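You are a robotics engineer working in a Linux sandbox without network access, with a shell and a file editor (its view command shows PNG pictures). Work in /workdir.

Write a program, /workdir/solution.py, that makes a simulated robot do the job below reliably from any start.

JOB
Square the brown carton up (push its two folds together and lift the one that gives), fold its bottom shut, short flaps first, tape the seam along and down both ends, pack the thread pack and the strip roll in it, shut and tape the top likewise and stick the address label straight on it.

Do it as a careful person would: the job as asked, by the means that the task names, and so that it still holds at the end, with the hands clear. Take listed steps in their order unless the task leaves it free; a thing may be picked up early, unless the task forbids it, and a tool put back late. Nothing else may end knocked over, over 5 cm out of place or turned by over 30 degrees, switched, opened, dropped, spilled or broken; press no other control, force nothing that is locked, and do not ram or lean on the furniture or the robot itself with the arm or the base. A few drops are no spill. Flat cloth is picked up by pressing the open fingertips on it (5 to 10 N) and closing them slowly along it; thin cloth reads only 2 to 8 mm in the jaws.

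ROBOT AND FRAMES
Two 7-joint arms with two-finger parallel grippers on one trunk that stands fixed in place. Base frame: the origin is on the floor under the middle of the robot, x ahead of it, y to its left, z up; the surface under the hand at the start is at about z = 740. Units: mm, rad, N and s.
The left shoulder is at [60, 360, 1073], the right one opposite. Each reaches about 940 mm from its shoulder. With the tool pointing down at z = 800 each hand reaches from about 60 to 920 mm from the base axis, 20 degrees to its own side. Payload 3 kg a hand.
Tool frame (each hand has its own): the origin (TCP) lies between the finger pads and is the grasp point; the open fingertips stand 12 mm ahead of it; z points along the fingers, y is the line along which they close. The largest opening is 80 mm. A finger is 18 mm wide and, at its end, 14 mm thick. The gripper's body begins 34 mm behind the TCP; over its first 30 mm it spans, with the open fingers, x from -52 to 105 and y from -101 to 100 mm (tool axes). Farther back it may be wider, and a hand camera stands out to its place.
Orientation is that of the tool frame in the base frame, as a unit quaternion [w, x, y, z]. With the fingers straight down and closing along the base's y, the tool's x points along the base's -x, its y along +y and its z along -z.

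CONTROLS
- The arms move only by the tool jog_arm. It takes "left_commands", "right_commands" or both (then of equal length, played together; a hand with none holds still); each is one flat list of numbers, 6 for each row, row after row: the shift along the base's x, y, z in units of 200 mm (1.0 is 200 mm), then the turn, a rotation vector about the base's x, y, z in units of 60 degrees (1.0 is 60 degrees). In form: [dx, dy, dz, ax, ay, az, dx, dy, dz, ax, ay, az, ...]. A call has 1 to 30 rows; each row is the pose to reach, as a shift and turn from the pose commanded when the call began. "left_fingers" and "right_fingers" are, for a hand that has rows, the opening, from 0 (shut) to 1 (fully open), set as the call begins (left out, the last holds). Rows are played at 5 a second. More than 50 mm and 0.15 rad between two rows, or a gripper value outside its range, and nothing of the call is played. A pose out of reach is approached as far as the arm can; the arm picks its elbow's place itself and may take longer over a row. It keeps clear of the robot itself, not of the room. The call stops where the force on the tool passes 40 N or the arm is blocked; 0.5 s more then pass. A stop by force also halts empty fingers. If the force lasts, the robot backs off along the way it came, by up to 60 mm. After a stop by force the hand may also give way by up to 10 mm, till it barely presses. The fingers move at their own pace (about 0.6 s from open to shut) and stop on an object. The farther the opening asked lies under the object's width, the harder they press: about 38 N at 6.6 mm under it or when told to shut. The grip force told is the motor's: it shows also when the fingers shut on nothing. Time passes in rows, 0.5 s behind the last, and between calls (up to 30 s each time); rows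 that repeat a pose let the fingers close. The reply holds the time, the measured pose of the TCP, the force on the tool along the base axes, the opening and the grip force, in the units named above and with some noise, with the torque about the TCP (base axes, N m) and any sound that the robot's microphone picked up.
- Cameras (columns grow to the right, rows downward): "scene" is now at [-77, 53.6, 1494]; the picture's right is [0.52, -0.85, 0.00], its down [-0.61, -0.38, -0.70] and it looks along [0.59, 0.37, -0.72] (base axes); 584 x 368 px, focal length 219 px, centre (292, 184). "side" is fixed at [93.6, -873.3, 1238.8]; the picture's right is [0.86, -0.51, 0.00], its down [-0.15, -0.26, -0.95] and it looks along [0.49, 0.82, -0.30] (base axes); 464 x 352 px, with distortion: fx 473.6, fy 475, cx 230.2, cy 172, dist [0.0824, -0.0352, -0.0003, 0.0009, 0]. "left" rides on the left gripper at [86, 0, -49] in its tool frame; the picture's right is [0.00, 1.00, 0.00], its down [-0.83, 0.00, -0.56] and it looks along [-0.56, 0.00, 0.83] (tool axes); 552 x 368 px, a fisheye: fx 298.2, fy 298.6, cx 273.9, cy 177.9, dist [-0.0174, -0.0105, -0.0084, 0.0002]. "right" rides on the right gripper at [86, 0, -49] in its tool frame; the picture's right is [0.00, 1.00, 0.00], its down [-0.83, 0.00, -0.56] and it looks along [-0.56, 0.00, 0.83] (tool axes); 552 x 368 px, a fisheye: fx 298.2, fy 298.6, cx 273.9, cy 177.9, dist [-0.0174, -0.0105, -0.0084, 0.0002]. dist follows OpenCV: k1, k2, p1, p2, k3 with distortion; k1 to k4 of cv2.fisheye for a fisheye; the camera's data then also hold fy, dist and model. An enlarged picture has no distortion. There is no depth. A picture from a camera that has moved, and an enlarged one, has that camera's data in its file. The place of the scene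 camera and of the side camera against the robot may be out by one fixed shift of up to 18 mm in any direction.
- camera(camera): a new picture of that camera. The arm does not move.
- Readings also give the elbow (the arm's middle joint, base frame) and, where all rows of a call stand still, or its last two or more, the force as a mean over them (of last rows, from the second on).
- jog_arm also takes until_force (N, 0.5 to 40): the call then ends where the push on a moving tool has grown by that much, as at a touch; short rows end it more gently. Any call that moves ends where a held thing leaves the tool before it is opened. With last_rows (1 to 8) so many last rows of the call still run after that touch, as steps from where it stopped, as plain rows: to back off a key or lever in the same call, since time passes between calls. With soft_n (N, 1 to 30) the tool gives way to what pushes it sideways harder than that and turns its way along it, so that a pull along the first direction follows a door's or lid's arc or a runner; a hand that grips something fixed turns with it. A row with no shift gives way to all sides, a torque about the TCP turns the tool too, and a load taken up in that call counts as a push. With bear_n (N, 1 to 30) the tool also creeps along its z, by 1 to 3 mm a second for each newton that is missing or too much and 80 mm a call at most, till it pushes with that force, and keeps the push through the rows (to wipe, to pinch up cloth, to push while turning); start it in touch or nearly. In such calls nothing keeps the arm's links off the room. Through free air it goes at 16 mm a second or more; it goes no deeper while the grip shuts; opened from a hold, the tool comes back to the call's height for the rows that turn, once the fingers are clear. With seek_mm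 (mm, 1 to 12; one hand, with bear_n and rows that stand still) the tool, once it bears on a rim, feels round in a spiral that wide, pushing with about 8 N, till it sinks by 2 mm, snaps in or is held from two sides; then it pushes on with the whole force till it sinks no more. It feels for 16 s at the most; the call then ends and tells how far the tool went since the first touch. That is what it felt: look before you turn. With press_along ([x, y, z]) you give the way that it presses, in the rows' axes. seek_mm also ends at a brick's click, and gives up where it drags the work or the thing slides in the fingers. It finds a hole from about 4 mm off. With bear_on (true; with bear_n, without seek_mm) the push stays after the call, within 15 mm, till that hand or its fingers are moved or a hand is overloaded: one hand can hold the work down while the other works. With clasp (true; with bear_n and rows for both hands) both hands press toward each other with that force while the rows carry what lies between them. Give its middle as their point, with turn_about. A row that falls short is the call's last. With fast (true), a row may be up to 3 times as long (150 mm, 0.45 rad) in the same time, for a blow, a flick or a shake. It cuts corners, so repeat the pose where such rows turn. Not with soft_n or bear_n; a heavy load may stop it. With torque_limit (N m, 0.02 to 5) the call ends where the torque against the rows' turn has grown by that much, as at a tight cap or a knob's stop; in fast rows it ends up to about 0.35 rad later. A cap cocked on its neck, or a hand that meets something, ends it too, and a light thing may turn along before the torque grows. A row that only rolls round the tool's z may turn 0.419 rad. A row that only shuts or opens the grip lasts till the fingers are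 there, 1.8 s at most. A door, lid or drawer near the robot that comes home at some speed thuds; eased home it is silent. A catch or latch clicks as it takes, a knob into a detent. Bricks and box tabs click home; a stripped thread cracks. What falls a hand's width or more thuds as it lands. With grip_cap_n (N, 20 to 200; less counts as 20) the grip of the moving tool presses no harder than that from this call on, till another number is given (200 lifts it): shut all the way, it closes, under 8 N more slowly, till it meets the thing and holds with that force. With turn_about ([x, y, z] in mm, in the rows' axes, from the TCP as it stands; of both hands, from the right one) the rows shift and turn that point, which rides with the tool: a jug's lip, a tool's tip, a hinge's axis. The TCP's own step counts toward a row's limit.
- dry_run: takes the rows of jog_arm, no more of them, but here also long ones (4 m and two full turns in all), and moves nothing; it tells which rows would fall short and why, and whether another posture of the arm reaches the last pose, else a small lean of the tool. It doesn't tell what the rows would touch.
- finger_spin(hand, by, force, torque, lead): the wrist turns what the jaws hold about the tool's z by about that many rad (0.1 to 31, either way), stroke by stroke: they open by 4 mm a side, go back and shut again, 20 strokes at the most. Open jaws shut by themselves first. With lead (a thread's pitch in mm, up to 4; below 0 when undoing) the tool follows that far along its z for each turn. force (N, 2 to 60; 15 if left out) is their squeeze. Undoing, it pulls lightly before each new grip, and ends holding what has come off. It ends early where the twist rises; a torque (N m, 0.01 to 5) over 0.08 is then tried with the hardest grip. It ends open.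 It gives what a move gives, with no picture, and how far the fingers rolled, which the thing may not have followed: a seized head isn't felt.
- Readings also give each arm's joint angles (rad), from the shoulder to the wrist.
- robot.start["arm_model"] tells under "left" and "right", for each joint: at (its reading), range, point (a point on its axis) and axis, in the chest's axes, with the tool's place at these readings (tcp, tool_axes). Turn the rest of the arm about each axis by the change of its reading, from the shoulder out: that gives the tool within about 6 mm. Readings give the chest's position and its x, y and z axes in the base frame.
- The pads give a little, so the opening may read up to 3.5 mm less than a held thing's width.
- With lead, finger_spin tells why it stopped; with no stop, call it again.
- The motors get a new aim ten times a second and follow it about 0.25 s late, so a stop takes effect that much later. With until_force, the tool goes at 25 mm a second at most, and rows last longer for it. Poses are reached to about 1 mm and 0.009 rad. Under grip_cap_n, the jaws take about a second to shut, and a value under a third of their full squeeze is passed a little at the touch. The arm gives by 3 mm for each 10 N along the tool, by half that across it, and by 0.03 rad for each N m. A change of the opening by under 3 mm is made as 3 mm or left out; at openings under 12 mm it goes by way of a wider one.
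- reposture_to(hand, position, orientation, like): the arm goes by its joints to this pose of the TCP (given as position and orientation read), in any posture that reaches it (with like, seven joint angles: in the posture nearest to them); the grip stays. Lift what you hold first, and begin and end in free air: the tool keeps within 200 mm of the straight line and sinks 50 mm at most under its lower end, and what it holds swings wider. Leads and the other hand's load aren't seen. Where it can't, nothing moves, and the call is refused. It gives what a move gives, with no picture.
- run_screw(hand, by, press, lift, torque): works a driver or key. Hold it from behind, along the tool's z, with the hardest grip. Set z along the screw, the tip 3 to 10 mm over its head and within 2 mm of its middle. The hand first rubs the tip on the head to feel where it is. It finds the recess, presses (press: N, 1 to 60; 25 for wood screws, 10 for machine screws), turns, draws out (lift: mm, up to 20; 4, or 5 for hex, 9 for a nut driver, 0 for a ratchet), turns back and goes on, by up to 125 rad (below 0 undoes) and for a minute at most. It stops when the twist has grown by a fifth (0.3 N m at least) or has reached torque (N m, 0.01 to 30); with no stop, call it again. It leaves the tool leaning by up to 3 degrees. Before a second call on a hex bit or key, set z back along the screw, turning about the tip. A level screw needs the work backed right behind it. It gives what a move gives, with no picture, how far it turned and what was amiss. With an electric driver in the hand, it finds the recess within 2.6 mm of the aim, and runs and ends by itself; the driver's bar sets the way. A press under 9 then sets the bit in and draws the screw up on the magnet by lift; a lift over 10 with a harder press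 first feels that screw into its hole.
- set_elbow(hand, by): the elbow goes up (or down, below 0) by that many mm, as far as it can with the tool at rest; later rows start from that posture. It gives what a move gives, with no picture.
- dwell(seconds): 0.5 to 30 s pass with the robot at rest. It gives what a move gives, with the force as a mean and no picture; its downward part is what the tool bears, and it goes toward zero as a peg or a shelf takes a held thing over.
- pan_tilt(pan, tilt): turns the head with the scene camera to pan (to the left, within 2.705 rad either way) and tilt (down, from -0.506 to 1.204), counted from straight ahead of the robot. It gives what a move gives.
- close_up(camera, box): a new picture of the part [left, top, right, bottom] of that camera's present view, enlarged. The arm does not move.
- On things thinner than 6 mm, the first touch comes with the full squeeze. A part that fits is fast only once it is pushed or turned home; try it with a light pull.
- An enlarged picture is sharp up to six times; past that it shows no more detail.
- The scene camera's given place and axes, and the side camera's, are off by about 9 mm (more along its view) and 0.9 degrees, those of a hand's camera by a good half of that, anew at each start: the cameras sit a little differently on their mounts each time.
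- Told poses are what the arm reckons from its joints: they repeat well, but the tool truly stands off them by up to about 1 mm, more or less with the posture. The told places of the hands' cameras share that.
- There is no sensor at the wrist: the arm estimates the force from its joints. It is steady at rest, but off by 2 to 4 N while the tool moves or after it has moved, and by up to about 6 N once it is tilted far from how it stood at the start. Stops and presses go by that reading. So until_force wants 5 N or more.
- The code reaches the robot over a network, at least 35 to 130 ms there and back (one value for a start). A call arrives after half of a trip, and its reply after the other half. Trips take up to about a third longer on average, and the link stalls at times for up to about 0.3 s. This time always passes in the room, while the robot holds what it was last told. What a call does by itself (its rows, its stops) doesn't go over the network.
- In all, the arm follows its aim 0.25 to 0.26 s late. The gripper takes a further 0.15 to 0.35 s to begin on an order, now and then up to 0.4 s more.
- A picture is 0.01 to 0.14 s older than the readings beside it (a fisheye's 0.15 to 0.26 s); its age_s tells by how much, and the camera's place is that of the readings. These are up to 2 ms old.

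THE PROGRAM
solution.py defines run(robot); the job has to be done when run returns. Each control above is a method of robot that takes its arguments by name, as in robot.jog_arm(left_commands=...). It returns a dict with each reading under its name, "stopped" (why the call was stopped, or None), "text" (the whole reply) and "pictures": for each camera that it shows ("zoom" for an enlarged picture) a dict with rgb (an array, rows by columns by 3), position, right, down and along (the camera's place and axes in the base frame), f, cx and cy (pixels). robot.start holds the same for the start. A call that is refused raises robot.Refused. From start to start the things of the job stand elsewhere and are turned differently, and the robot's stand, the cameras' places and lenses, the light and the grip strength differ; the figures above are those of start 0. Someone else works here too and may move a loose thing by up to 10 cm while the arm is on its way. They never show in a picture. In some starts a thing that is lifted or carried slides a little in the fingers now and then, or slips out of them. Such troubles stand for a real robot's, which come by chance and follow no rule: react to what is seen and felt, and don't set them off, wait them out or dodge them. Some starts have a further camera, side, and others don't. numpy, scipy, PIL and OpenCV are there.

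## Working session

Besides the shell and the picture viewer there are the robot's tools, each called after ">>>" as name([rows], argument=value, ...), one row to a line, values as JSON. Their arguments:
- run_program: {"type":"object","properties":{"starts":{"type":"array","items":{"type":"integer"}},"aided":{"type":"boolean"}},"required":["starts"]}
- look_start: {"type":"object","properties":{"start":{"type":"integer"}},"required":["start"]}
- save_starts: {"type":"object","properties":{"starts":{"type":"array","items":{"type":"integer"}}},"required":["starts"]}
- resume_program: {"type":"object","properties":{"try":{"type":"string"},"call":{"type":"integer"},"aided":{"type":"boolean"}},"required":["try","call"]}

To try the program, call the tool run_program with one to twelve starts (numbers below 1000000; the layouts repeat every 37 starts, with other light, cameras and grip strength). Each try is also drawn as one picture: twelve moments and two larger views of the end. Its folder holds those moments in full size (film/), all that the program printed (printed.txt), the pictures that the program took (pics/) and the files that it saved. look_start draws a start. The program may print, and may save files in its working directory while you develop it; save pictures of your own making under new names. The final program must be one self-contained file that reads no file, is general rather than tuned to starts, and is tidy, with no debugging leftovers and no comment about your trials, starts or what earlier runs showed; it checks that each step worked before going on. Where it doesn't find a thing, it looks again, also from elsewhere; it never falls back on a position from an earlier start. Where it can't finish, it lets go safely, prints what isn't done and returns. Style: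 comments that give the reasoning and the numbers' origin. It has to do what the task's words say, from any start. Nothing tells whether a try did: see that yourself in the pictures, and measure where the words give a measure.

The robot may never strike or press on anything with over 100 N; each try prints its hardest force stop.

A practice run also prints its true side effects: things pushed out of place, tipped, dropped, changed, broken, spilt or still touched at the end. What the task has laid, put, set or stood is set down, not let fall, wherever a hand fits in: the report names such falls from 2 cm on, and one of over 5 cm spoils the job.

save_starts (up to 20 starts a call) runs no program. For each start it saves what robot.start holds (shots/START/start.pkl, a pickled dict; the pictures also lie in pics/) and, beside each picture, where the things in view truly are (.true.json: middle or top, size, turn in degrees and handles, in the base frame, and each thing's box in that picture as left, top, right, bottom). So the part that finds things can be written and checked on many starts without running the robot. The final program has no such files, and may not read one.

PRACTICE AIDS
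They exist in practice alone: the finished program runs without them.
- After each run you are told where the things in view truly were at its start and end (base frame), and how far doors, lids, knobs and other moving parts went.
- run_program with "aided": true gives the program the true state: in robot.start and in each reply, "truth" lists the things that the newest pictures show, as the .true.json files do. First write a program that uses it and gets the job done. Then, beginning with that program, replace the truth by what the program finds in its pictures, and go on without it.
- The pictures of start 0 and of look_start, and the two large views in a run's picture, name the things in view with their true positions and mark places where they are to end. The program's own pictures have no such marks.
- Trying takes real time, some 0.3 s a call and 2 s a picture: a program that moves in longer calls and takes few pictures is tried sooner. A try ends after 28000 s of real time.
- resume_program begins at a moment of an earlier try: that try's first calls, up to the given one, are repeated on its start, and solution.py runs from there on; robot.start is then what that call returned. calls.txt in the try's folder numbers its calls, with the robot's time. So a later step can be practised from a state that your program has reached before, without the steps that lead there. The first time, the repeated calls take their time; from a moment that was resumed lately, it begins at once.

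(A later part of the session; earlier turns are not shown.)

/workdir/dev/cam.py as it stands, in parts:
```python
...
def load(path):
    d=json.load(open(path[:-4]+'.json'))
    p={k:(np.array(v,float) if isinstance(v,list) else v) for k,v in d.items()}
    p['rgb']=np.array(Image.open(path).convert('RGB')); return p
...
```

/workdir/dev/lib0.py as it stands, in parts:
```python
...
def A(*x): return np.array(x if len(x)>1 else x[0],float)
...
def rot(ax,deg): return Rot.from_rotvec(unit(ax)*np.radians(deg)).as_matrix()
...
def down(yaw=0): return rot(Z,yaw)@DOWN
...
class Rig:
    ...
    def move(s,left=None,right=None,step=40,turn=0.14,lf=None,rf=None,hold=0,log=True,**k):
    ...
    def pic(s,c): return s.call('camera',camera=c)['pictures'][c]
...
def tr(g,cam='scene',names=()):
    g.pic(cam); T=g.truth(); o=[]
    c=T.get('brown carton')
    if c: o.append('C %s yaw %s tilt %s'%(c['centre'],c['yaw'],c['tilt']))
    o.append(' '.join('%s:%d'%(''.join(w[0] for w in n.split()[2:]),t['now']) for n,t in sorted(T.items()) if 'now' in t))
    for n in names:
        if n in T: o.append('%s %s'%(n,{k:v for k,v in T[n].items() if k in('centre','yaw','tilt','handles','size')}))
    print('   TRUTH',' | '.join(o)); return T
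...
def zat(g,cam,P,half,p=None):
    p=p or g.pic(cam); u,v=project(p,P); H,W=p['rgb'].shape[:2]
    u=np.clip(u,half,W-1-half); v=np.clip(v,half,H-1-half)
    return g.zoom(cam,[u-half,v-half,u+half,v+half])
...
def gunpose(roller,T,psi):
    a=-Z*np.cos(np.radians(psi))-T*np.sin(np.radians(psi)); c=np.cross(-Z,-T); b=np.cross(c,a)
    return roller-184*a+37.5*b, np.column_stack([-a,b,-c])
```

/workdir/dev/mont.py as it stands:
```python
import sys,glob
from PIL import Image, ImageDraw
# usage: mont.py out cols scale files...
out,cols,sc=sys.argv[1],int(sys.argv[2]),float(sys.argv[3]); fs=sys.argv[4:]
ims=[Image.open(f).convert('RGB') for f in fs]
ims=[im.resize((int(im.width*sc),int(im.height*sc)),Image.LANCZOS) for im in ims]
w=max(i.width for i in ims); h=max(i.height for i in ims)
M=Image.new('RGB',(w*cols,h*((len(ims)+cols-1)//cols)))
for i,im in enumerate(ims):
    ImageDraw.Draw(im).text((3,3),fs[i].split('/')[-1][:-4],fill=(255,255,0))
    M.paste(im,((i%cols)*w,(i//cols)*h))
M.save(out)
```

>>> resume_program(try="016_start5", call=37, aided=true)

```text
start 5: the program ran to its end; ended at 57 s after 7 calls; force stops 0; side effects: swap carton left is still touched; swap carton left top is still touched; swap gun is still touched; picture: runs/017_start5/film.png
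truly, at the start (base frame, mm): brown carton middle [635.0, 34.0, 742.0], turned -87.0 degrees; thread pack middle [660.0, 242.0, 765.0], turned -135.0 degrees; brown carton inside top [595.0, 32.0, 813.0], turned -87.0 degrees; strip roll middle [649.0, 352.0, 765.0], turned -31.0 degrees; address label middle [835.0, 250.0, 815.0], turned -98.0 degrees; brown carton back wall middle [643.0, -106.0, 751.0], turned to 178.0 degrees (shut 90.0, open 0.0); brown carton right wall middle [644.0, -136.0, 744.0], turned to 2.0 degrees (shut 90.0, open 0.0); brown carton back bottom flap middle [562.0, -111.0, 751.0], turned to 0.0 degrees (shut 90.0, open 0.0); brown carton back top flap middle [724.0, -101.0, 751.0], turned to 0.0 degrees (shut 90.0, open 0.0); brown carton right bottom flap middle [567.0, -140.0, 744.0], turned to -0.0 degrees (shut 90.0, open 0.0); brown carton right top flap middle [722.0, -132.0, 744.0], turned to -0.0 degrees (shut 90.0, open 0.0); brown carton front bottom flap middle [554.0, 29.0, 742.0], turned to 0.0 degrees (shut 90.0, open 0.0); brown carton front top flap middle [716.0, 38.0, 742.0], turned to 0.0 degrees (shut 90.0, open 0.0); brown carton left wall middle [633.0, 64.0, 748.0], turned to 2.0 degrees (shut 90.0, open 0.0); brown carton left bottom flap middle [556.0, 59.0, 748.0], turned to 0.0 degrees (shut 90.0, open 0.0); brown carton left top flap middle [710.0, 68.0, 748.0], turned to 0.0 degrees (shut 90.0, open 0.0)
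truly, at the end (base frame, mm): brown carton middle [499.0, 40.0, 742.0], turned -90.0 degrees; thread pack middle [660.0, 242.0, 765.0], turned -135.0 degrees; brown carton inside top [459.0, 40.0, 813.0], turned -90.0 degrees; strip roll middle [649.0, 352.0, 765.0], turned -31.0 degrees; address label middle [835.0, 250.0, 815.0], turned -98.0 degrees; brown carton left top flap middle [576.0, 70.0, 748.0], turned to 0.4 degrees (shut 90.0, open 0.0); brown carton left wall middle [499.0, 70.0, 748.0], turned to 2.0 degrees (shut 90.0, open 0.0); brown carton front top flap middle [580.0, 40.0, 742.0], turned to -0.0 degrees (shut 90.0, open 0.0); red tape gun middle [545.0, -259.0, 997.0], turned -146.0 degrees; brown carton left bottom flap middle [421.0, 70.0, 748.0], turned to 0.3 degrees (shut 90.0, open 0.0); brown carton front bottom flap middle [417.0, 39.0, 742.0], turned to 0.0 degrees (shut 90.0, open 0.0); brown carton back top flap middle [581.0, -100.0, 750.0], turned to 0.5 degrees (shut 90.0, open 0.0); brown carton back wall middle [499.0, -100.0, 751.0], turned to 178.0 degrees (shut 90.0, open 0.0); brown carton right top flap middle [577.0, -130.0, 744.0], turned to -0.1 degrees (shut 90.0, open 0.0); brown carton right wall middle [499.0, -131.0, 744.0], turned to 2.0 degrees (shut 90.0, open 0.0); brown carton back bottom flap middle [418.0, -100.0, 750.0], turned to 0.2 degrees (shut 90.0, open 0.0)
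truly, parts that move: brown carton back wall turns from 90 (shut) to 0 (open) degrees: 178 at the start, 178 to 178 on the way, 178 at the end; brown carton right wall turns from 90 (shut) to 0 (open) degrees: 2 at the start, 2 to 2 on the way, 2 at the end; brown carton back bottom flap turns from 90 (shut) to 0 (open) degrees: 0 at the start, 0 to 0.2 on the way, 0.2 at the end; brown carton back top flap turns from 90 (shut) to 0 (open) degrees: 0 at the start, 0 to 0.6 on the way, 0.5 at the end; brown carton right bottom flap turns from 90 (shut) to 0 (open) degrees: -0 at the start, -0 to -0 on the way, -0 at the end; brown carton right top flap turns from 90 (shut) to 0 (open) degrees: -0 at the start, -0.1 to -0 on the way, -0.1 at the end; brown carton front bottom flap turns from 90 (shut) to 0 (open) degrees: 0 at the start, 0 to 0 on the way, 0 at the end; brown carton front top flap turns from 90 (shut) to 0 (open) degrees: 0 at the start, 0 to 0.1 on the way, -0 at the end
#1 54.0 r [ 527.6 -100.  1033.8] err [ 0.1  0.  -0.2] F [-0.8  0.5 -3.6] op 22.1 ey -361.2 
#4 57.1 r [ 527.5 -259.7 1034. ] err [0.  0.3 0. ] F [ 0.8  0.1 -4.5] op 22.1 ey -403.0 
   TRUTH C [499.0, 40.0, 742.0] yaw -90.0 tilt 0 | bbf:0 btf:0 bw:178 fbf:0 ftf:0 lbf:0 ltf:0 lw:2 rtf:0 rw:2 | red tape gun {'centre': [545.0, -259.0, 997.0], 'size': [307.0, 125.0, 58.0], 'yaw': -146.0, 'tilt': 90, 'handles': [[528.0, -258.0, 1091.0]]}
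{'name': 'red tape gun', 'centre': [545.0, -259.0, 997.0], 'size': [307.0, 125.0, 58.0], 'yaw': -146.0, 'tilt': 90, 'foot_top_z': [843.0, 1151.0], 'handles': [[528.0, -258.0, 1091.0]]}
['brown carton', 'thread pack', 'brown carton inside', 'strip roll', 'address label', 'brown carton left top flap', 'brown carton left wall', 'brown carton front top flap', 'red tape gun', 'brown carton left bottom flap', 'brown carton front bottom flap', 'brown carton back top flap', 'brown carton back wall', 'brown carton right top flap', 'brown carton right wall', 'brown carton back bottom flap']
```

```bash
cd /workdir; ls runs/017_start5/pics; python dev/mont.py dev/m.png 2 1.0 runs/017_start5/pics/*zoom.png runs/017_start5/pics/*side.png
```

```text
049_zoom.json
049_zoom.png
052_side.json
052_side.png
053_zoom.json
053_zoom.png
055_side.json
055_side.png
056_zoom.json
056_zoom.png
057_scene.json
057_scene.png
```

View /workdir/dev/m.png

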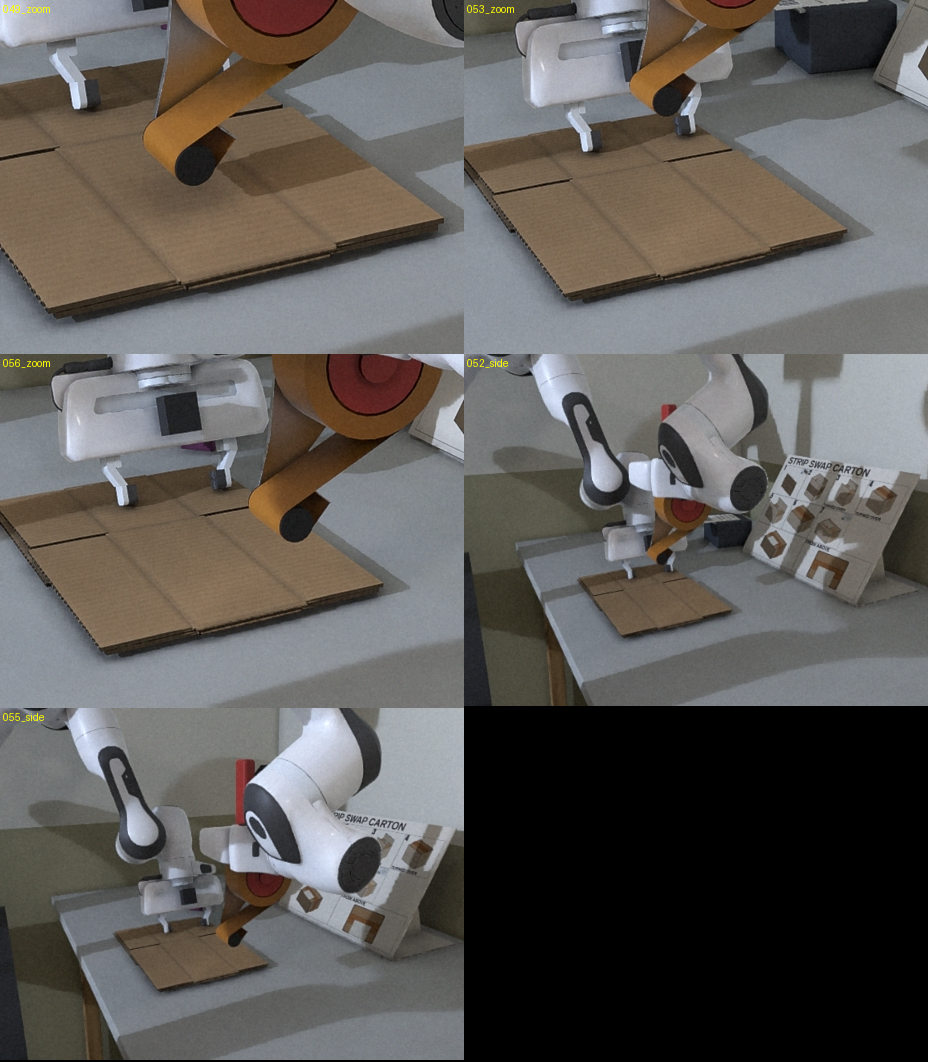

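```bash
cd /workdir; cat > solution.py <<'E'
import sys,time; sys.path.insert(0,'/workdir/dev')
from lib0 import *
def run(robot):
    g=Rig(robot); G=['red tape gun']; T=-X
    RL=rot(X,-20)@down(-90)
    g.move(left=[((540,60,830),RL),((540,260,900),RL)],log=False)
    g.move(right=gunpose(A(500,70,800),T,0),step=25,hold=1)
    g.move(right=gunpose(A(500,70,765),T,0),step=8)
    g.move(right=gunpose(A(500,70,748),T,0),step=3,hold=4)
    p=g.pic('side'); zat(g,'side',[480,70,770],50,p)
    g.move(right=gunpose(A(470,70,748),T,0),step=5,hold=3)
    g.move(right=gunpose(A(410,70,748),T,0),step=5,hold=3)
    zat(g,'side',[480,70,770],50,p)
    g.move(right=gunpose(A(400,70,790),T,0),step=4,hold=3)
    zat(g,'side',[480,70,770],50,p)
    T=tr(g,'scene',G); print([k for k in T])
E
```

```text
(no output)
```

>>> resume_program(try="017_start5", call=38, aided=true)

```text
start 5: the program ran to its end; ended at 73 s after 12 calls; force stops 0; side effects: swap gun is still touched; picture: runs/018_start5/film.png
truly, at the start (base frame, mm): brown carton middle [635.0, 34.0, 742.0], turned -87.0 degrees; thread pack middle [660.0, 242.0, 765.0], turned -135.0 degrees; brown carton inside top [595.0, 32.0, 813.0], turned -87.0 degrees; strip roll middle [649.0, 352.0, 765.0], turned -31.0 degrees; address label middle [835.0, 250.0, 815.0], turned -98.0 degrees; brown carton back wall middle [643.0, -106.0, 751.0], turned to 178.0 degrees (shut 90.0, open 0.0); brown carton right wall middle [644.0, -136.0, 744.0], turned to 2.0 degrees (shut 90.0, open 0.0); brown carton back bottom flap middle [562.0, -111.0, 751.0], turned to 0.0 degrees (shut 90.0, open 0.0); brown carton back top flap middle [724.0, -101.0, 751.0], turned to 0.0 degrees (shut 90.0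, open 0.0); brown carton right bottom flap middle [567.0, -140.0, 744.0], turned to -0.0 degrees (shut 90.0, open 0.0); brown carton right top flap middle [722.0, -132.0, 744.0], turned to -0.0 degrees (shut 90.0, open 0.0); brown carton front bottom flap middle [554.0, 29.0, 742.0], turned to 0.0 degrees (shut 90.0, open 0.0); brown carton front top flap middle [716.0, 38.0, 742.0], turned to 0.0 degrees (shut 90.0, open 0.0); brown carton left wall middle [633.0, 64.0, 748.0], turned to 2.0 degrees (shut 90.0, open 0.0); brown carton left bottom flap middle [556.0, 59.0, 748.0], turned to 0.0 degrees (shut 90.0, open 0.0); brown carton left top flap middle [710.0, 68.0, 748.0], turned to 0.0 degrees (shut 90.0, open 0.0)
truly, at the end (base frame, mm): brown carton middle [498.0, 40.0, 742.0], turned -90.0 degrees; thread pack middle [660.0, 242.0, 765.0], turned -135.0 degrees; brown carton inside top [459.0, 40.0, 814.0], turned -90.0 degrees; strip roll middle [649.0, 352.0, 765.0], turned -31.0 degrees; address label middle [835.0, 250.0, 815.0], turned -98.0 degrees; red tape gun middle [456.0, 71.0, 937.0], turned -135.0 degrees; brown carton left bottom flap middle [421.0, 70.0, 748.0], turned to 0.4 degrees (shut 90.0, open 0.0); brown carton left wall middle [498.0, 70.0, 748.0], turned to 2.0 degrees (shut 90.0, open 0.0); brown carton front bottom flap middle [417.0, 39.0, 742.0], turned to -0.0 degrees (shut 90.0, open 0.0); brown carton left top flap middle [576.0, 70.0, 748.0], turned to 0.3 degrees (shut 90.0, open 0.0); brown carton front top flap middle [580.0, 40.0, 742.0], turned to 0.0 degrees (shut 90.0, open 0.0); brown carton back bottom flap middle [418.0, -100.0, 750.0], turned to 0.2 degrees (shut 90.0, open 0.0); brown carton back wall middle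 [499.0, -100.0, 751.0], turned to 178.0 degrees (shut 90.0, open 0.0); brown carton right bottom flap middle [422.0, -131.0, 744.0], turned to -0.0 degrees (shut 90.0, open 0.0); brown carton right wall middle [499.0, -130.0, 744.0], turned to 2.0 degrees (shut 90.0, open 0.0); brown carton back top flap middle [580.0, -100.0, 750.0], turned to 0.5 degrees (shut 90.0, open 0.0)
truly, parts that move: brown carton back wall turns from 90 (shut) to 0 (open) degrees: 178 at the start, 178 to 178 on the way, 178 at the end; brown carton right wall turns from 90 (shut) to 0 (open) degrees: 2 at the start, 2 to 2 on the way, 2 at the end; brown carton back bottom flap turns from 90 (shut) to 0 (open) degrees: 0 at the start, 0 to 0.2 on the way, 0.2 at the end; brown carton back top flap turns from 90 (shut) to 0 (open) degrees: 0 at the start, 0 to 0.5 on the way, 0.5 at the end; brown carton right bottom flap turns from 90 (shut) to 0 (open) degrees: -0 at the start, -0 to -0 on the way, -0 at the end; brown carton right top flap turns from 90 (shut) to 0 (open) degrees: -0 at the start, -0.1 to -0 on the way, -0.1 at the end; brown carton front bottom flap turns from 90 (shut) to 0 (open) degrees: 0 at the start, 0 to 0 on the way, -0 at the end; brown carton front top flap turns from 90 (shut) to 0 (open) degrees: 0 at the start, 0 to 0 on the way, 0 at the end
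#2 58.8 r [537.3  70.2 984.1] err [-0.2  0.2  0.1] F [-0.5 -0.3 -3.2] op 22.1 ey -317.0 
#3 60.4 r [537.9  70.3 948.8] err [ 0.4  0.3 -0.2] F [ 1.1 -1.  -2.2] op 22.1 ey -314.9 
#4 63.0 r [539.   71.7 939.9] err [1.5 1.7 7.9] F [ 1.1 -0.3 16.3] op 22.1 ey -314.2 
#7 65.7 r [509.7  71.6 940. ] err [2.2 1.6 8. ] F [ 1.3  0.  15.8] op 22.1 ey -315.0 
#8 69.3 r [450.4  71.6 939.5] err [2.9 1.6 7.5] F [ 2.2  2.6 19.3] op 22.1 ey -313.1 
#10 72.9 r [438.6  70.  974.2] err [1.1 0.  0.2] F [-0.4  0.4 -1.6] op 22.1 ey -314.0 
   TRUTH C [498.0, 40.0, 742.0] yaw -90.0 tilt 0 | bbf:0 btf:0 bw:178 fbf:0 ftf:0 lbf:0 ltf:0 lw:2 rbf:0 rw:2 | red tape gun {'centre': [456.0, 71.0, 937.0], 'size': [307.0, 125.0, 58.0], 'yaw': -135.0, 'tilt': 90, 'handles': [[439.0, 72.0, 1031.0]]}
['brown carton', 'thread pack', 'brown carton inside', 'strip roll', 'address label', 'red tape gun', 'brown carton left bottom flap', 'brown carton left wall', 'brown carton front bottom flap', 'brown carton left top flap', 'brown carton front top flap', 'brown carton back bottom flap', 'brown carton back wall', 'brown carton right bottom flap', 'brown carton right wall', 'brown carton back top flap']
```

```bash
cd /workdir; ls runs/018_start5/pics; python dev/mont.py dev/m.png 2 1.0 runs/018_start5/pics/*zoom.png
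```

```text
058_side.json
058_side.png
059_zoom.json
059_zoom.png
063_zoom.json
063_zoom.png
065_zoom.json
065_zoom.png
066_scene.json
066_scene.png
```

View /workdir/dev/m.png

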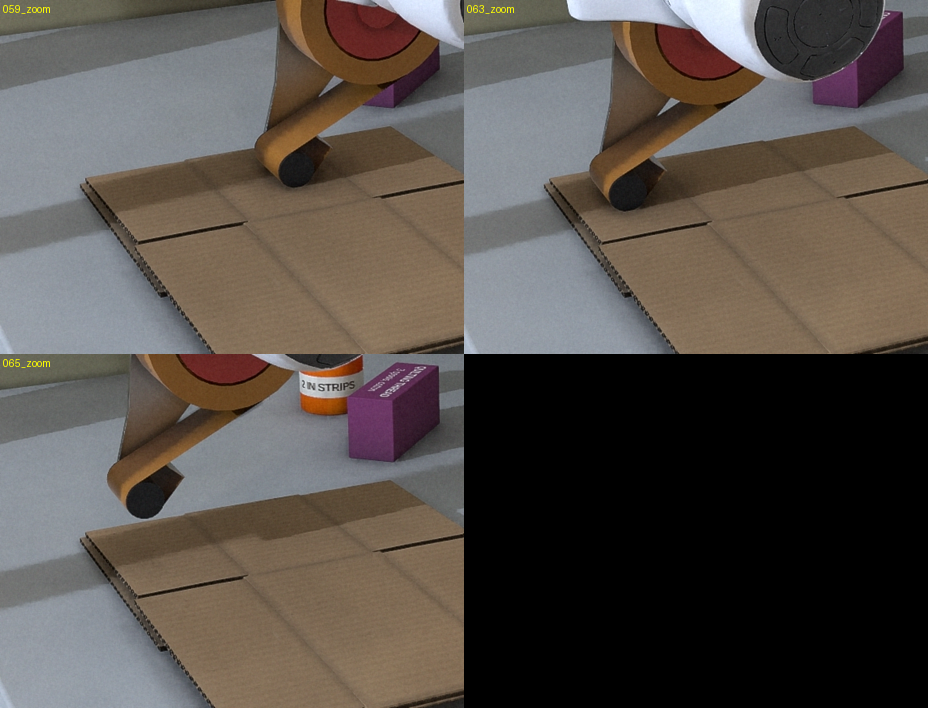

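```bash
cd /workdir; cat runs/013_start5/solution.py; cut -c1-200 runs/013_start5/printed.txt; cat runs/013_start5/calls.txt | tr '\n' ';'; echo; cat runs/014_start5/solution.py; cut -c1-200 runs/014_start5/printed.txt; cat runs/011_start5/solution.py; cat runs/008_start5/solution.py
```

```text
import sys,time; sys.path.insert(0,'/workdir/dev')
from lib0 import *
def run(robot):
    g=Rig(robot); c2=A(498,-30,0); zt=752.5
    RL=down(-90); RR=down(90)
    g.cmd['left']=(c2+168.5*Y+Z*zt,RL); g.cmd['right']=(c2-168.5*Y+Z*(zt+15),RR)
    y0=c2[1]+170   # left fold hinge
    def W(s,h): return A(c2[0],y0-s,743.5+h)
    def L(a,pre):
        t=np.radians(np.interp(a,[15,45],[0,25])); r=np.radians(a)
        zz=A(np.sin(t),-np.cos(t)); mx=A(np.cos(t),np.sin(t))
        h=-2.5+12*np.cos(t)+9*np.sin(t)
        tip=A(0,h)+9*mx+12*zz
        s=-tip[0]-3.5*np.sin(r)+ (0 if tip[1]>0 else -np.tan(t)*tip[1])
        n=A(-np.sin(r),np.cos(r))
        for pt in (A(0,h)+52*mx-34*zz,A(0,h)+52*mx-80*zz):
            s=min(s,(n@pt-3.5)/np.sin(r))
        return W(s+pre,h),rot(X,-np.degrees(t))@down(-90)
    def P(a,pre):
        r=np.radians(a); k=140-np.interp(a,[60,90],[0,12])
        tipc=A(200+k*np.cos(r)+3.5*np.sin(r),k*np.sin(r)-3.5*np.cos(r))
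        return W(tipc[0]+9-pre,tipc[1]+np.interp(a,[60,90],[4,12])),RR
    pre=lambda a:np.interp(a,[8,14,22,45,90],[9,6.5,3.5,2,1.3])
    a0=8
    for a1 in (22,45,70,90,110):
        aa=np.linspace(a0,a1,9)[1:]
        g.move(right=[P(a,pre(a)) for a in aa],left=[L(a,pre(a)) for a in aa],hold=2); a0=a1
        tr(g)
        if a1>60: g.pic('side')
    g.move(right=[P(a,-3) for a in (100,90,80,70,60)],left=[L(110,0)])
    tr(g); g.call('dwell',seconds=5); tr(g); g.pic('side')
#1 24.2 l [499.  151.  753.4] err [ 1.   3.1 -0.5] F [-0.9  8.1  1.2] op 80.0 ey 323.0 
#1 24.2 r [ 498.2 -199.3  796.7] err [ 0.2 -2.7  0. ] F [ 0.6 -7.4  0. ] op 80.0 ey -331.3 
   TRUTH C [500.0, 41.0, 743.0] yaw -90.0 tilt 0 | bbf:0 btf:0 bw:158 fbf:0 ftf:0 lbf:0 ltf:0 lw:21 rbf:0 rtf:0 rw:21
  elbow [290.1, 340.9, 1304.2] [-0.063, 0.546, 0.421, 2.447, 0.026, 0.12, -1.297] left hand out of reach, approached as far as the arm can: row 1
  elbow [287.1, 330.2, 1305.8] [-0.012, 0.536, 0.414, 2.438, 0.353, 0.122, -1.573] left hand out of reach, approached as far as the arm can: row 1
  elbow [289.1, 337.0, 1303.9] [-0.07, 0.55, 0.485, 2.419, 0.679, 0.134, -1.897] left hand out of reach, approached as far as the arm can: row 1
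  elbow [286.0, 325.0, 1306.0] [0.0, 0.536, 0.431, 2.389, 0.941, 0.187, -2.124] left hand out of reach, approached as far as the arm can: row 1
#11 34.3 l [498.9 155.4 755.4] err [ 0.9  1.7 -0.3] F [-0.4  2.7 -2.1] op 80.0 ey 336.9 
#11 34.3 r [ 497.6 -169.5  843.9] err [-0.4 -1.  -0.1] F [-0.1 -4.   1.2] op 80.0 ey -326.0 
   TRUTH C [500.0, 43.0, 745.0] yaw -90.0 tilt 2 | bbf:0 btf:0 bw:135 fbf:1 ftf:0 lbf:0 ltf:0 lw:45 rbf:0 rtf:0 rw:45
#13 37.1 l [498.5 156.2 755.1] err [ 0.5  1.3 -0.6] F [-0.8  1.4 -1.9] op 80.0 ey 336.9 
#13 37.1 r [ 498.3 -117.9  877.5] err [ 0.3 -0.7  0.7] F [-2.3 -4.2  2.8] op 80.0 ey -315.0 
   TRUTH C [500.0, 42.0, 745.0] yaw -90.0 tilt 2 | bbf:0 btf:0 bw:108 fbf:1 ftf:0 lbf:0 ltf:0 lw:71 rbf:0 rtf:0 rw:71
#16 39.9 l [498.6 176.  755.9] err [0.6 1.  0.2] F [-0.6  2.5  1.5] op 80.0 ey 345.0 
#16 39.9 r [498.5 -72.4 883.8] err [ 0.5 -1.2  0.3] F [ 1.6 -3.6  1.5] op 80.0 ey -302.8 
   TRUTH C [499.0, 51.0, 742.0] yaw -91.0 tilt 0 | bbf:0 btf:0 bw:94 fbf:1 ftf:0 lbf:0 ltf:0 lw:85 rbf:0 rtf:0 rw:85
#19 42.8 l [498.1 199.7 755. ] err [ 0.1  0.9 -0.7] F [0.7 1.3 0.8] op 80.0 ey 355.1 
#19 42.8 r [499.  -27.8 877.4] err [ 1.  -0.6  0.4] F [ 0.2 -4.3  2.1] op 80.0 ey -288.0 
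   TRUTH C [498.0, 46.0, 744.0] yaw -91.0 tilt 1 | bbf:0 btf:0 bw:71 fbf:1 ftf:0 lbf:0 ltf:0 lw:108 rbf:0 rtf:0 rw:108
#22 44.7 l [498.1 200.7 755.2] err [ 0.1  0.6 -0.5] F [-0.3 -2.   1.7] op 80.0 ey 354.2 
#22 44.7 r [ 497.8 -145.4  867.5] err [-0.2 -0.4  0.5] F [-0.8 -1.1  2.5] op 80.0 ey -322.0 
   TRUTH C [497.0, 81.0, 742.0] yaw -91.0 tilt 0 | bbf:0 btf:0 bw:129 fbf:1 ftf:0 lbf:0 ltf:0 lw:50 rbf:0 rtf:0 rw:50
   TRUTH C [497.0, 81.0, 742.0] yaw -91.0 tilt 0 | bbf:0 btf:0 bw:129 fbf:1 ftf:0 lbf:0 ltf:0 lw:50 rbf:0 rtf:0 rw:50
1 1.2 s pan_tilt;2 4.5 s jog_arm;3 6.0 s jog_arm;4 8.2 s jog_arm;5 9.2 s jog_arm;6 9.3 s camera;7 9.4 s camera;8 10.8 s jog_arm;9 12.6 s jog_arm;10 14.6 s jog_arm;11 15.8 s jog_arm;12 17.0 s jog_arm;13 18.2 s jog_arm;14 19.4 s jog_arm;15 19.6 s camera;16 21.6 s jog_arm;17 24.2 s jog_arm;18 24.3 s camera;19 25.6 s jog_arm;20 26.8 s set_elbow;21 27.6 s jog_arm;22 28.9 s set_elbow;23 29.9 s jog_arm;24 31.1 s set_elbow;25 31.9 s jog_arm;26 33.1 s set_elbow;27 34.3 s jog_arm;28 34.4 s camera;29 37.1 s jog_arm;30 37.2 s camera;31 37.3 s camera;32 39.9 s jog_arm;33 40.0 s camera;34 40.2 s camera;35 42.8 s jog_arm;36 42.9 s camera;37 43.0 s camera;38 44.7 s jog_arm;39 44.8 s camera;40 50.4 s dwell;41 50.5 s camera;42 50.6 s camera;
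import sys,time; sys.path.insert(0,'/workdir/dev')
from lib0 import *
def run(robot):
    g=Rig(robot); RR=down(90)
    g.call('dwell',seconds=30)
    p=g.cmd['right'][0]
    g.move(right=[(p+A(0,-45,8),None),(p+A(0,-90,2),None),(p+A(0,-130,-10),None)],step=12)
    T=tr(g)
    # one hand on top
    c=A(T['brown carton']['centre']); th=T['brown carton right wall']['now']; y0=c[1]+100
    def W(s,h): return A(c[0],y0-s,743.5+h)
    def P(a,pre,s=150): r=np.radians(a); return W(s+140*np.cos(r),140*np.sin(r)+3.5+12-pre),RR
    g.move(right=(g.cmd['right'][0]+Z*60,None),left=(W(-16,12),None),step=10,log=False)
    g.move(right=P(th,-20),log=False); g.move(right=P(th,2),step=5)
    g.move(right=[P(a,2.5) for a in np.linspace(th,72,5)],step=8); tr(g)
    g.move(left=(g.cmd['left'][0]+A(0,60,30),None),log=False); g.move(left=((480,330,1000),None),log=False)
    a0=72
    for a1 in(130,150,165):
        g.move(right=[P(a,2.5) for a in np.arange(a0,a1+1,5)],step=12,hold=2); tr(g)
        g.move(right=[P(a,0) for a in np.arange(a1,69,-5)],step=12,hold=2,log=False); tr(g); a0=70
#2 76.4 r [ 497.7 -157.   867.3] err [-0.9  0.8  0. ] F [-0.6 -0.1  2.5] op 80.0 ey -324.0 
   TRUTH C [497.0, 75.0, 742.0] yaw -90.0 tilt 0 | bbf:0 btf:0 bw:119 fbf:1 ftf:0 lbf:0 ltf:0 lw:60 rbf:0 rtf:0 rw:60
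#6 81.2 r [496.7 -42.8 879.8] err [-0.3  0.5  0.6] F [-1.1 -2.5  5.6] op 80.0 ey -295.1 
#7 82.8 r [497.1 -17.9 889.7] err [0.1 0.4 0.1] F [-0.3 -0.1  0.5] op 80.0 ey -288.1 
   TRUTH C [497.0, 75.0, 742.0] yaw -90.0 tilt 0 | bbf:0 btf:0 bw:119 fbf:1 ftf:0 lbf:0 ltf:0 lw:60 rbf:0 rtf:0 rw:60
#11 91.5 r [496.5 109.8 868.4] err [-0.5  0.5  0.1] F [1.9 0.3 0.3] op 80.0 ey -230.0 
   TRUTH C [497.0, 111.0, 742.0] yaw -87.0 tilt 0 | bbf:0 btf:0 bw:128 fbf:1 ftf:0 lbf:0 ltf:0 lw:51 rbf:0 rtf:0 rw:51
   TRUTH C [496.0, 118.0, 742.0] yaw -87.0 tilt 0 | bbf:0 btf:0 bw:130 fbf:1 ftf:0 lbf:0 ltf:0 lw:49 rbf:0 rtf:0 rw:49
#16 106.0 r [496.8 147.  826.6] err [-0.2  0.8  0.1] F [1.3 0.4 1.3] op 80.0 ey -200.0 
   TRUTH C [491.0, 181.0, 742.0] yaw -82.0 tilt 0 | bbf:0 btf:0 bw:151 fbf:1 ftf:0 lbf:0 ltf:0 lw:28 rbf:0 rtf:0 rw:28
   TRUTH C [491.0, 181.0, 742.0] yaw -82.0 tilt 0 | bbf:0 btf:0 bw:141 fbf:1 ftf:0 lbf:0 ltf:0 lw:38 rbf:0 rtf:0 rw:38
#22 123.9 r [496.6 160.8 792.8] err [-0.4  0.6  0.1] F [1.1 0.  0.8] op 80.0 ey -184.9 
   TRUTH C [479.0, 225.0, 742.0] yaw -75.0 tilt 0 | bbf:0 btf:0 bw:166 fbf:0 ftf:0 lbf:0 ltf:0 lw:13 rbf:0 rtf:0 rw:13
   TRUTH C [479.0, 225.0, 742.0] yaw -75.0 tilt 0 | bbf:0 btf:0 bw:154 fbf:0 ftf:0 lbf:0 ltf:0 lw:26 rbf:0 rtf:0 rw:26
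import sys,time; sys.path.insert(0,'/workdir/dev')
from lib0 import *
def run(robot):
    g=Rig(robot); c2=A(499,-30,0)
    for t in (0,-8,6):
        T=tr(g); c=A(T['brown carton']['centre']); c2=A(c[0],c[1]-70,0)
        RL=rot(X,-t)@down(-90); RR=rot(X,t)@down(90); r=np.radians(t)
        zt=740.5+12*np.cos(r)+9*abs(np.sin(r))
        g.move(left=(c2+200*Y+Z*790,RL),right=(c2-200*Y+Z*790,RR),log=False)
        g.move(left=(c2+200*Y+Z*zt,None),right=(c2-200*Y+Z*zt,None),step=10,log=False)
        print('tilt',t)
        for d in (180,176,173,170.5,168.5):
            st=g.move(left=(c2+d*Y+Z*zt,None),right=(c2-d*Y+Z*zt,None),step=5,hold=2,log=False)
            print(d,g.pose('left')[0],g.force('left'),g.pose('right')[0],g.force('right'),g.extra())
            if st or abs(g.force('left')[1])>30: break
        tr(g)
        g.move(right=(g.cmd['right'][0]+Z*15,None),step=3,hold=2); T=tr(g)
        if T.get('brown carton right wall',{}).get('now',2)>4: break
        g.move(right=(g.cmd['right'][0]-Z*14,None),step=5,log=False)
        g.move(left=(c2+200*Y+Z*(zt+2),None),right=(c2-200*Y+Z*(zt+2),None),step=10,log=False)
        g.move(left=(c2+200*Y+Z*800,None),right=(c2-200*Y+Z*800,None),log=False)
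    g.pic('side')
import sys,time; sys.path.insert(0,'/workdir/dev')
from lib0 import *
def run(robot):
    g=Rig(robot)
    g.call('pan_tilt',pan=0,tilt=0.85)
    yaw=-87; u=rot(Z,yaw)@X; c=A(635,34,0)+70*u
    RL=down(-90+3); RR=down(90+3)
    g.move(left=(c-110*u+Z*790,RL),right=(c+110*u+Z*790,RR),lf=80,rf=80,log=False)
    g.move(left=(c-110*u+Z*758.5,RL),right=(c+110*u+Z*760,RR),step=10)
    c2=A(500,-30,0); sh=A(-5,0,0)
    g.move(left=(c2+sh+110*Y+Z*758.5,down(-90)),right=(c2+sh-110*Y+Z*760,down(90)),step=20)
    g.move(left=(c2+110*Y+Z*810,None),right=(c2-110*Y+Z*810,None),log=False)
    T=tr(g)
    t=20
    RL=rot(X,-t)@down(-90); RR=rot(X,t)@down(90)
    g.move(left=(c2+200*Y+Z*790,RL),right=(c2-200*Y+Z*790,RR))
    zt=740+12*np.cos(np.radians(t))+9*np.sin(np.radians(t))
    g.move(left=(c2+200*Y+Z*(zt+.3),None),right=(c2-200*Y+Z*(zt+.3),None),step=10)
    g.move(left=(c2+186*Y+Z*(zt+.3),None),right=(c2-186*Y+Z*(zt+.3),None),step=10)
    for d in (184,182,180,178):
        g.move(left=(c2+d*Y+Z*(zt+.3),None),right=(c2-d*Y+Z*(zt+.3),None),step=10,hold=2)
    tr(g); g.pic('side'); g.pic('left'); g.pic('right')
```

View /workdir/runs/013_start5/film.png

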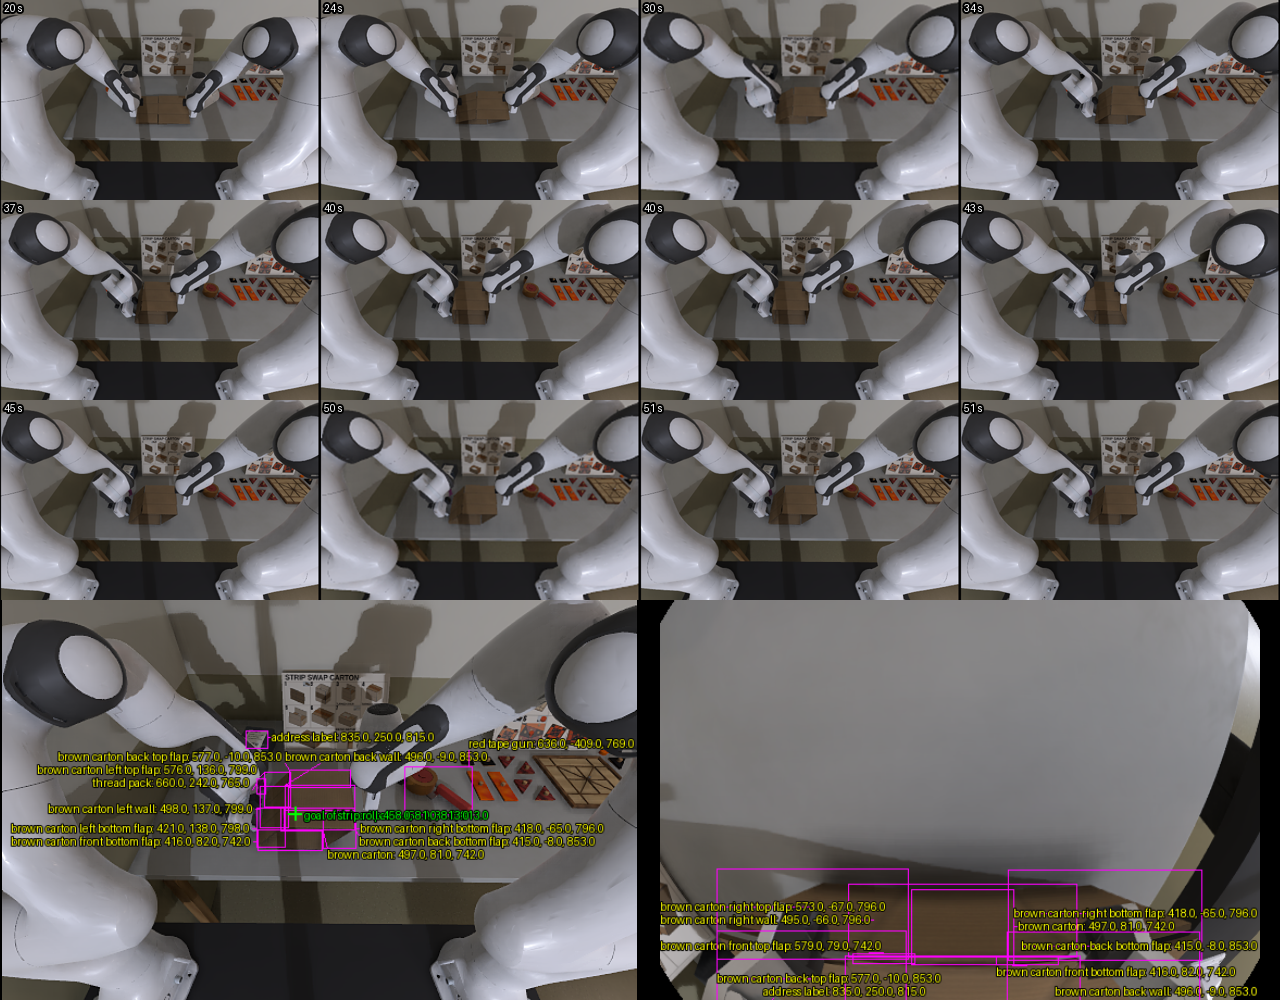

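```bash
cd /workdir; cat > solution.py <<'E'
import sys,time; sys.path.insert(0,'/workdir/dev')
from lib0 import *
def run(robot):
    g=Rig(robot); RR=down(90); y0=146
    def W(s,h): return A(498,y0-s,743.5+h)
    def P(a,k):
        r=np.radians(a)
        return W(200+k*np.cos(r)+3.5*np.sin(r)+9,k*np.sin(r)-3.5*np.cos(r)+12),RR
    K=lambda a:np.interp(a,[108,120,170],[124,112,90])
    pl=g.cmd['left'][0]
    print(g.cmd['right'][0],P(108,124)[0])
    g.move(right=[P(a,K(a)) for a in(110,115,120)],left=[(pl+Y*d,None) for d in(2,8,14)],step=5,hold=1); tr(g); g.pic('side')
    g.move(left=[(pl+A(0,50,10),None),(pl+A(0,100,150),None)],step=30); tr(g)
    a0=120
    for a1 in(135,150,165):
        g.move(right=[P(a,K(a)) for a in np.arange(a0+5,a1+1,5)],step=6,hold=1); tr(g); a0=a1
    g.pic('side')
    g.move(right=[P(a,88) for a in np.arange(160,69,-10)],step=12,hold=1); tr(g); g.pic('side')
E
```

```text
(no output)
```

>>> resume_program(try="013_start5", call=35, aided=true)

```text
start 5: the program ran to its end; ended at 54 s after 15 calls; force stops 4, the hardest at 86 N; side effects: swap carton right is still touched; picture: runs/019_start5/film.png
truly, at the start (base frame, mm): brown carton middle [635.0, 34.0, 742.0], turned -87.0 degrees; thread pack middle [660.0, 242.0, 765.0], turned -135.0 degrees; brown carton inside top [595.0, 32.0, 813.0], turned -87.0 degrees; strip roll middle [649.0, 352.0, 765.0], turned -31.0 degrees; address label middle [835.0, 250.0, 815.0], turned -98.0 degrees; brown carton back wall middle [643.0, -106.0, 751.0], turned to 178.0 degrees (shut 90.0, open 0.0); brown carton right wall middle [644.0, -136.0, 744.0], turned to 2.0 degrees (shut 90.0, open 0.0); brown carton back bottom flap middle [562.0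, -111.0, 751.0], turned to 0.0 degrees (shut 90.0, open 0.0); brown carton back top flap middle [724.0, -101.0, 751.0], turned to 0.0 degrees (shut 90.0, open 0.0); brown carton right bottom flap middle [567.0, -140.0, 744.0], turned to -0.0 degrees (shut 90.0, open 0.0); brown carton right top flap middle [722.0, -132.0, 744.0], turned to -0.0 degrees (shut 90.0, open 0.0); brown carton front bottom flap middle [554.0, 29.0, 742.0], turned to 0.0 degrees (shut 90.0, open 0.0); brown carton front top flap middle [716.0, 38.0, 742.0], turned to 0.0 degrees (shut 90.0, open 0.0); brown carton left wall middle [633.0, 64.0, 748.0], turned to 2.0 degrees (shut 90.0, open 0.0); brown carton left bottom flap middle [556.0, 59.0, 748.0], turned to 0.0 degrees (shut 90.0, open 0.0); brown carton left top flap middle [710.0, 68.0, 748.0], turned to 0.0 degrees (shut 90.0, open 0.0)
truly, at the end (base frame, mm): brown carton middle [496.0, 138.0, 742.0], turned -90.0 degrees; thread pack middle [664.0, 245.0, 765.0], turned -137.0 degrees; brown carton inside top [456.0, 138.0, 814.0], turned -90.0 degrees; strip roll middle [649.0, 352.0, 765.0], turned -31.0 degrees; address label middle [835.0, 250.0, 815.0], turned -98.0 degrees; brown carton right wall middle [496.0, 37.0, 814.0], turned to 91.0 degrees (shut 90.0, open 0.0); brown carton right top flap middle [573.0, 38.0, 814.0], turned to 1.4 degrees (shut 90.0, open 0.0); brown carton right bottom flap middle [418.0, 38.0, 814.0], turned to 1.3 degrees (shut 90.0, open 0.0); brown carton left wall middle [496.0, 241.0, 814.0], turned to 91.0 degrees (shut 90.0, open 0.0); brown carton back wall middle [496.0, 141.0, 885.0], turned to 89.0 degrees (shut 90.0, open 0.0); brown carton left top flap middle [573.0, 241.0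, 814.0], turned to 0.1 degrees (shut 90.0, open 0.0); brown carton left bottom flap middle [418.0, 241.0, 814.0], turned to 0.5 degrees (shut 90.0, open 0.0); brown carton back top flap middle [577.0, 141.0, 885.0], turned to 0.0 degrees (shut 90.0, open 0.0); brown carton back bottom flap middle [414.0, 140.0, 885.0], turned to 0.2 degrees (shut 90.0, open 0.0); brown carton front top flap middle [577.0, 138.0, 742.0], turned to 0.3 degrees (shut 90.0, open 0.0); brown carton front bottom flap middle [414.0, 138.0, 742.0], turned to 1.1 degrees (shut 90.0, open 0.0)
truly, parts that move: brown carton back wall turns from 90 (shut) to 0 (open) degrees: 178 at the start, 59.3 to 178 on the way, 89 at the end; brown carton right wall turns from 90 (shut) to 0 (open) degrees: 2 at the start, 2 to 120.7 on the way, 91 at the end; brown carton back bottom flap turns from 90 (shut) to 0 (open) degrees: 0 at the start, 0 to 0.2 on the way, 0.2 at the end; brown carton back top flap turns from 90 (shut) to 0 (open) degrees: 0 at the start, 0 to 0 on the way, 0 at the end; brown carton right bottom flap turns from 90 (shut) to 0 (open) degrees: -0 at the start, -0 to 1.3 on the way, 1.3 at the end; brown carton right top flap turns from 90 (shut) to 0 (open) degrees: -0 at the start, -0 to 1.4 on the way, 1.4 at the end; brown carton front bottom flap turns from 90 (shut) to 0 (open) degrees: 0 at the start, 0 to 1.2 on the way, 1.1 at the end; brown carton front top flap turns from 90 (shut) to 0 (open) degrees: 0 at the start, 0 to 0.3 on the way, 0.3 at the end
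[498.6 -27.8 877.3] [498.  -28.  874.5]
#1 45.2 l [498.8 214.5 755.6] err [0.7 0.8 0.3] F [-1.8  4.5 -1.2] op 80.0 ey 364.0 
#1 45.2 r [498.1 -11.2 855.4] err [ 0.1 -1.2  1.2] F [ 0.  -7.8  6.1] op 80.0 ey -276.9 
   TRUTH C [497.0, 49.0, 747.0] yaw -91.0 tilt 3 | bbf:0 btf:0 bw:59 fbf:1 ftf:0 lbf:0 ltf:0 lw:120 rbf:0 rtf:0 rw:120
#4 47.5 l [498.4 298.8 905.4] err [ 0.3 -0.9  0.1] F [ 0.  -1.9 -0.3] op 80.0 ey 356.9 
   TRUTH C [497.0, 118.0, 742.0] yaw -90.0 tilt 0 | bbf:0 btf:0 bw:95 fbf:1 ftf:0 lbf:0 ltf:0 lw:84 rbf:0 rtf:0 rw:84
#6 49.5 r [498.7   9.4 851.7] err [0. 0. 0.] F [ 0.8 -1.8  1.4] op 80.0 ey -271.2 stopped in row 7 (right hand): the force on the tool passed its limit at 86 N (the readings are from after the stop)
   TRUTH C [497.0, 124.0, 742.0] yaw -90.0 tilt 0 | bbf:0 btf:0 bw:90 fbf:1 ftf:0 lbf:0 ltf:0 lw:90 rbf:1 rtf:1 rw:90
#8 50.9 r [499.2  13.5 848.6] err [0. 0. 0.] F [ 0.3 -0.6  2.1] op 80.0 ey -268.1 stopped in row 4 (right hand): the force on the tool passed its limit at 68 N (the readings are from after the stop)
   TRUTH C [497.0, 126.0, 742.0] yaw -90.0 tilt 0 | bbf:0 btf:0 bw:88 fbf:1 ftf:0 lbf:0 ltf:0 lw:91 rbf:1 rtf:1 rw:91
#10 52.5 r [500.6  21.4 848.4] err [0. 0. 0.] F [ 2.4 -0.8  4.3] op 80.0 ey -266.0 stopped in row 5 (right hand): the force on the tool passed its limit at 51 N (the readings are from after the stop)
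   TRUTH C [496.0, 131.0, 742.0] yaw -90.0 tilt 0 | bbf:0 btf:0 bw:87 fbf:1 ftf:0 lbf:0 ltf:0 lw:92 rbf:1 rtf:1 rw:92
#13 54.0 r [501.3  24.9 848.3] err [0. 0. 0.] F [-0.2 -0.5  3.4] op 80.0 ey -265.9 stopped in row 3 (right hand): the force on the tool passed its limit at 60 N (the readings are from after the stop)
   TRUTH C [496.0, 138.0, 742.0] yaw -90.0 tilt 0 | bbf:0 btf:0 bw:89 fbf:1 ftf:0 lbf:0 ltf:0 lw:90 rbf:1 rtf:1 rw:90
```

```bash
cd /workdir; cat dev/summ.py; python - <<'E'
import json,glob
f=sorted(glob.glob('shots/5/pics/*true.json')+glob.glob('shots/5/*true.json')); print(f)
d=json.load(open(f[0])); print(type(d)); print(json.dumps(d)[:1500])
E
```

```text
import json,glob,pickle,numpy as np
names=set()
for s in range(37):
    T={}
    for f in glob.glob(f'shots/{s}/pics/*.true.json'):
        for t in json.load(open(f))['things']: T[t['name']]=t
    names|=set(T)
    def f(n):
        if n not in T: return '-'
        t=T[n]; return '(%d,%d)%d'%(*t.get('centre',t.get('top'))[:2],t.get('yaw',999))
    print(s,'C',f('brown carton'),'in',f('brown carton inside'),'P',f('thread pack'),'R',f('strip roll'),'L',f('address label'),'G',f('red tape gun'),'Lf',f('carton leaflet'),'F',f('label feeder'))
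    if s in(2,):
        for n in('red tape gun','carton leaflet','label feeder'): print(T[n])
print(names)
['shots/5/pics/000_left.true.json', 'shots/5/pics/000_right.true.json', 'shots/5/pics/000_scene.true.json', 'shots/5/pics/000_side.true.json']
<class 'dict'>
{"time_s": 0.0, "things": [{"name": "brown carton", "centre": [635.0, 34.0, 742.0], "size": [200.0, 91.0, 4.0], "yaw": -87.0, "tilt": 0, "foot_top_z": [740.0, 743.0], "box": [93, 169, 187, 218]}, {"name": "thread pack", "centre": [660.0, 242.0, 765.0], "size": [105.0, 38.0, 50.0], "yaw": -135.0, "tilt": 0, "foot_top_z": [740.0, 790.0], "box": [212, 185, 283, 255]}, {"name": "brown carton inside", "top": [595.0, 32.0, 813.0], "size": [188.0, 128.0], "yaw": -87.0}, {"name": "strip roll", "centre": [649.0, 352.0, 765.0], "size": [54.0, 54.0, 51.0], "yaw": -31.0, "tilt": 0, "foot_top_z": [740.0, 791.0], "box": [304, 191, 345, 240]}, {"name": "address label", "centre": [835.0, 250.0, 815.0], "size": [76.0, 114.0, 0.0], "yaw": -98.0, "tilt": 0, "foot_top_z": [814.0, 816.0], "box": [235, 291, 284, 325]}, {"name": "brown carton back wall", "centre": [643.0, -106.0, 751.0], "moves": "turns", "axis": [-1.0, -0.06, 0.0], "pivot": [648.0, -206.0, 749.0], "now": 178.0, "shut_open": [90.0, 0.0], "box": [22, 177, 114, 227]}, {"name": "brown carton right wall", "centre": [644.0, -136.0, 744.0], "moves": "turns", "axis": [-1.0, -0.06, 0.0], "pivot": [640.0, -66.0, 743.0], "now": 2.0, "shut_open": [90.0, 0.0]}, {"name": "brown carton back bottom flap", "centre": [562.0, -111.0, 751.0], "handles": [[536.0, -144.0, 751.0]], "moves": "turns", "axis": [0.06, -1.0, 0.0], "pivot": [597.0, -109.0, 751.0], "now": 0.0, "shut_open": [90.0, 0.0], "box": [9, 137, 94, 185]}, {"name": "brown carton back top
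```

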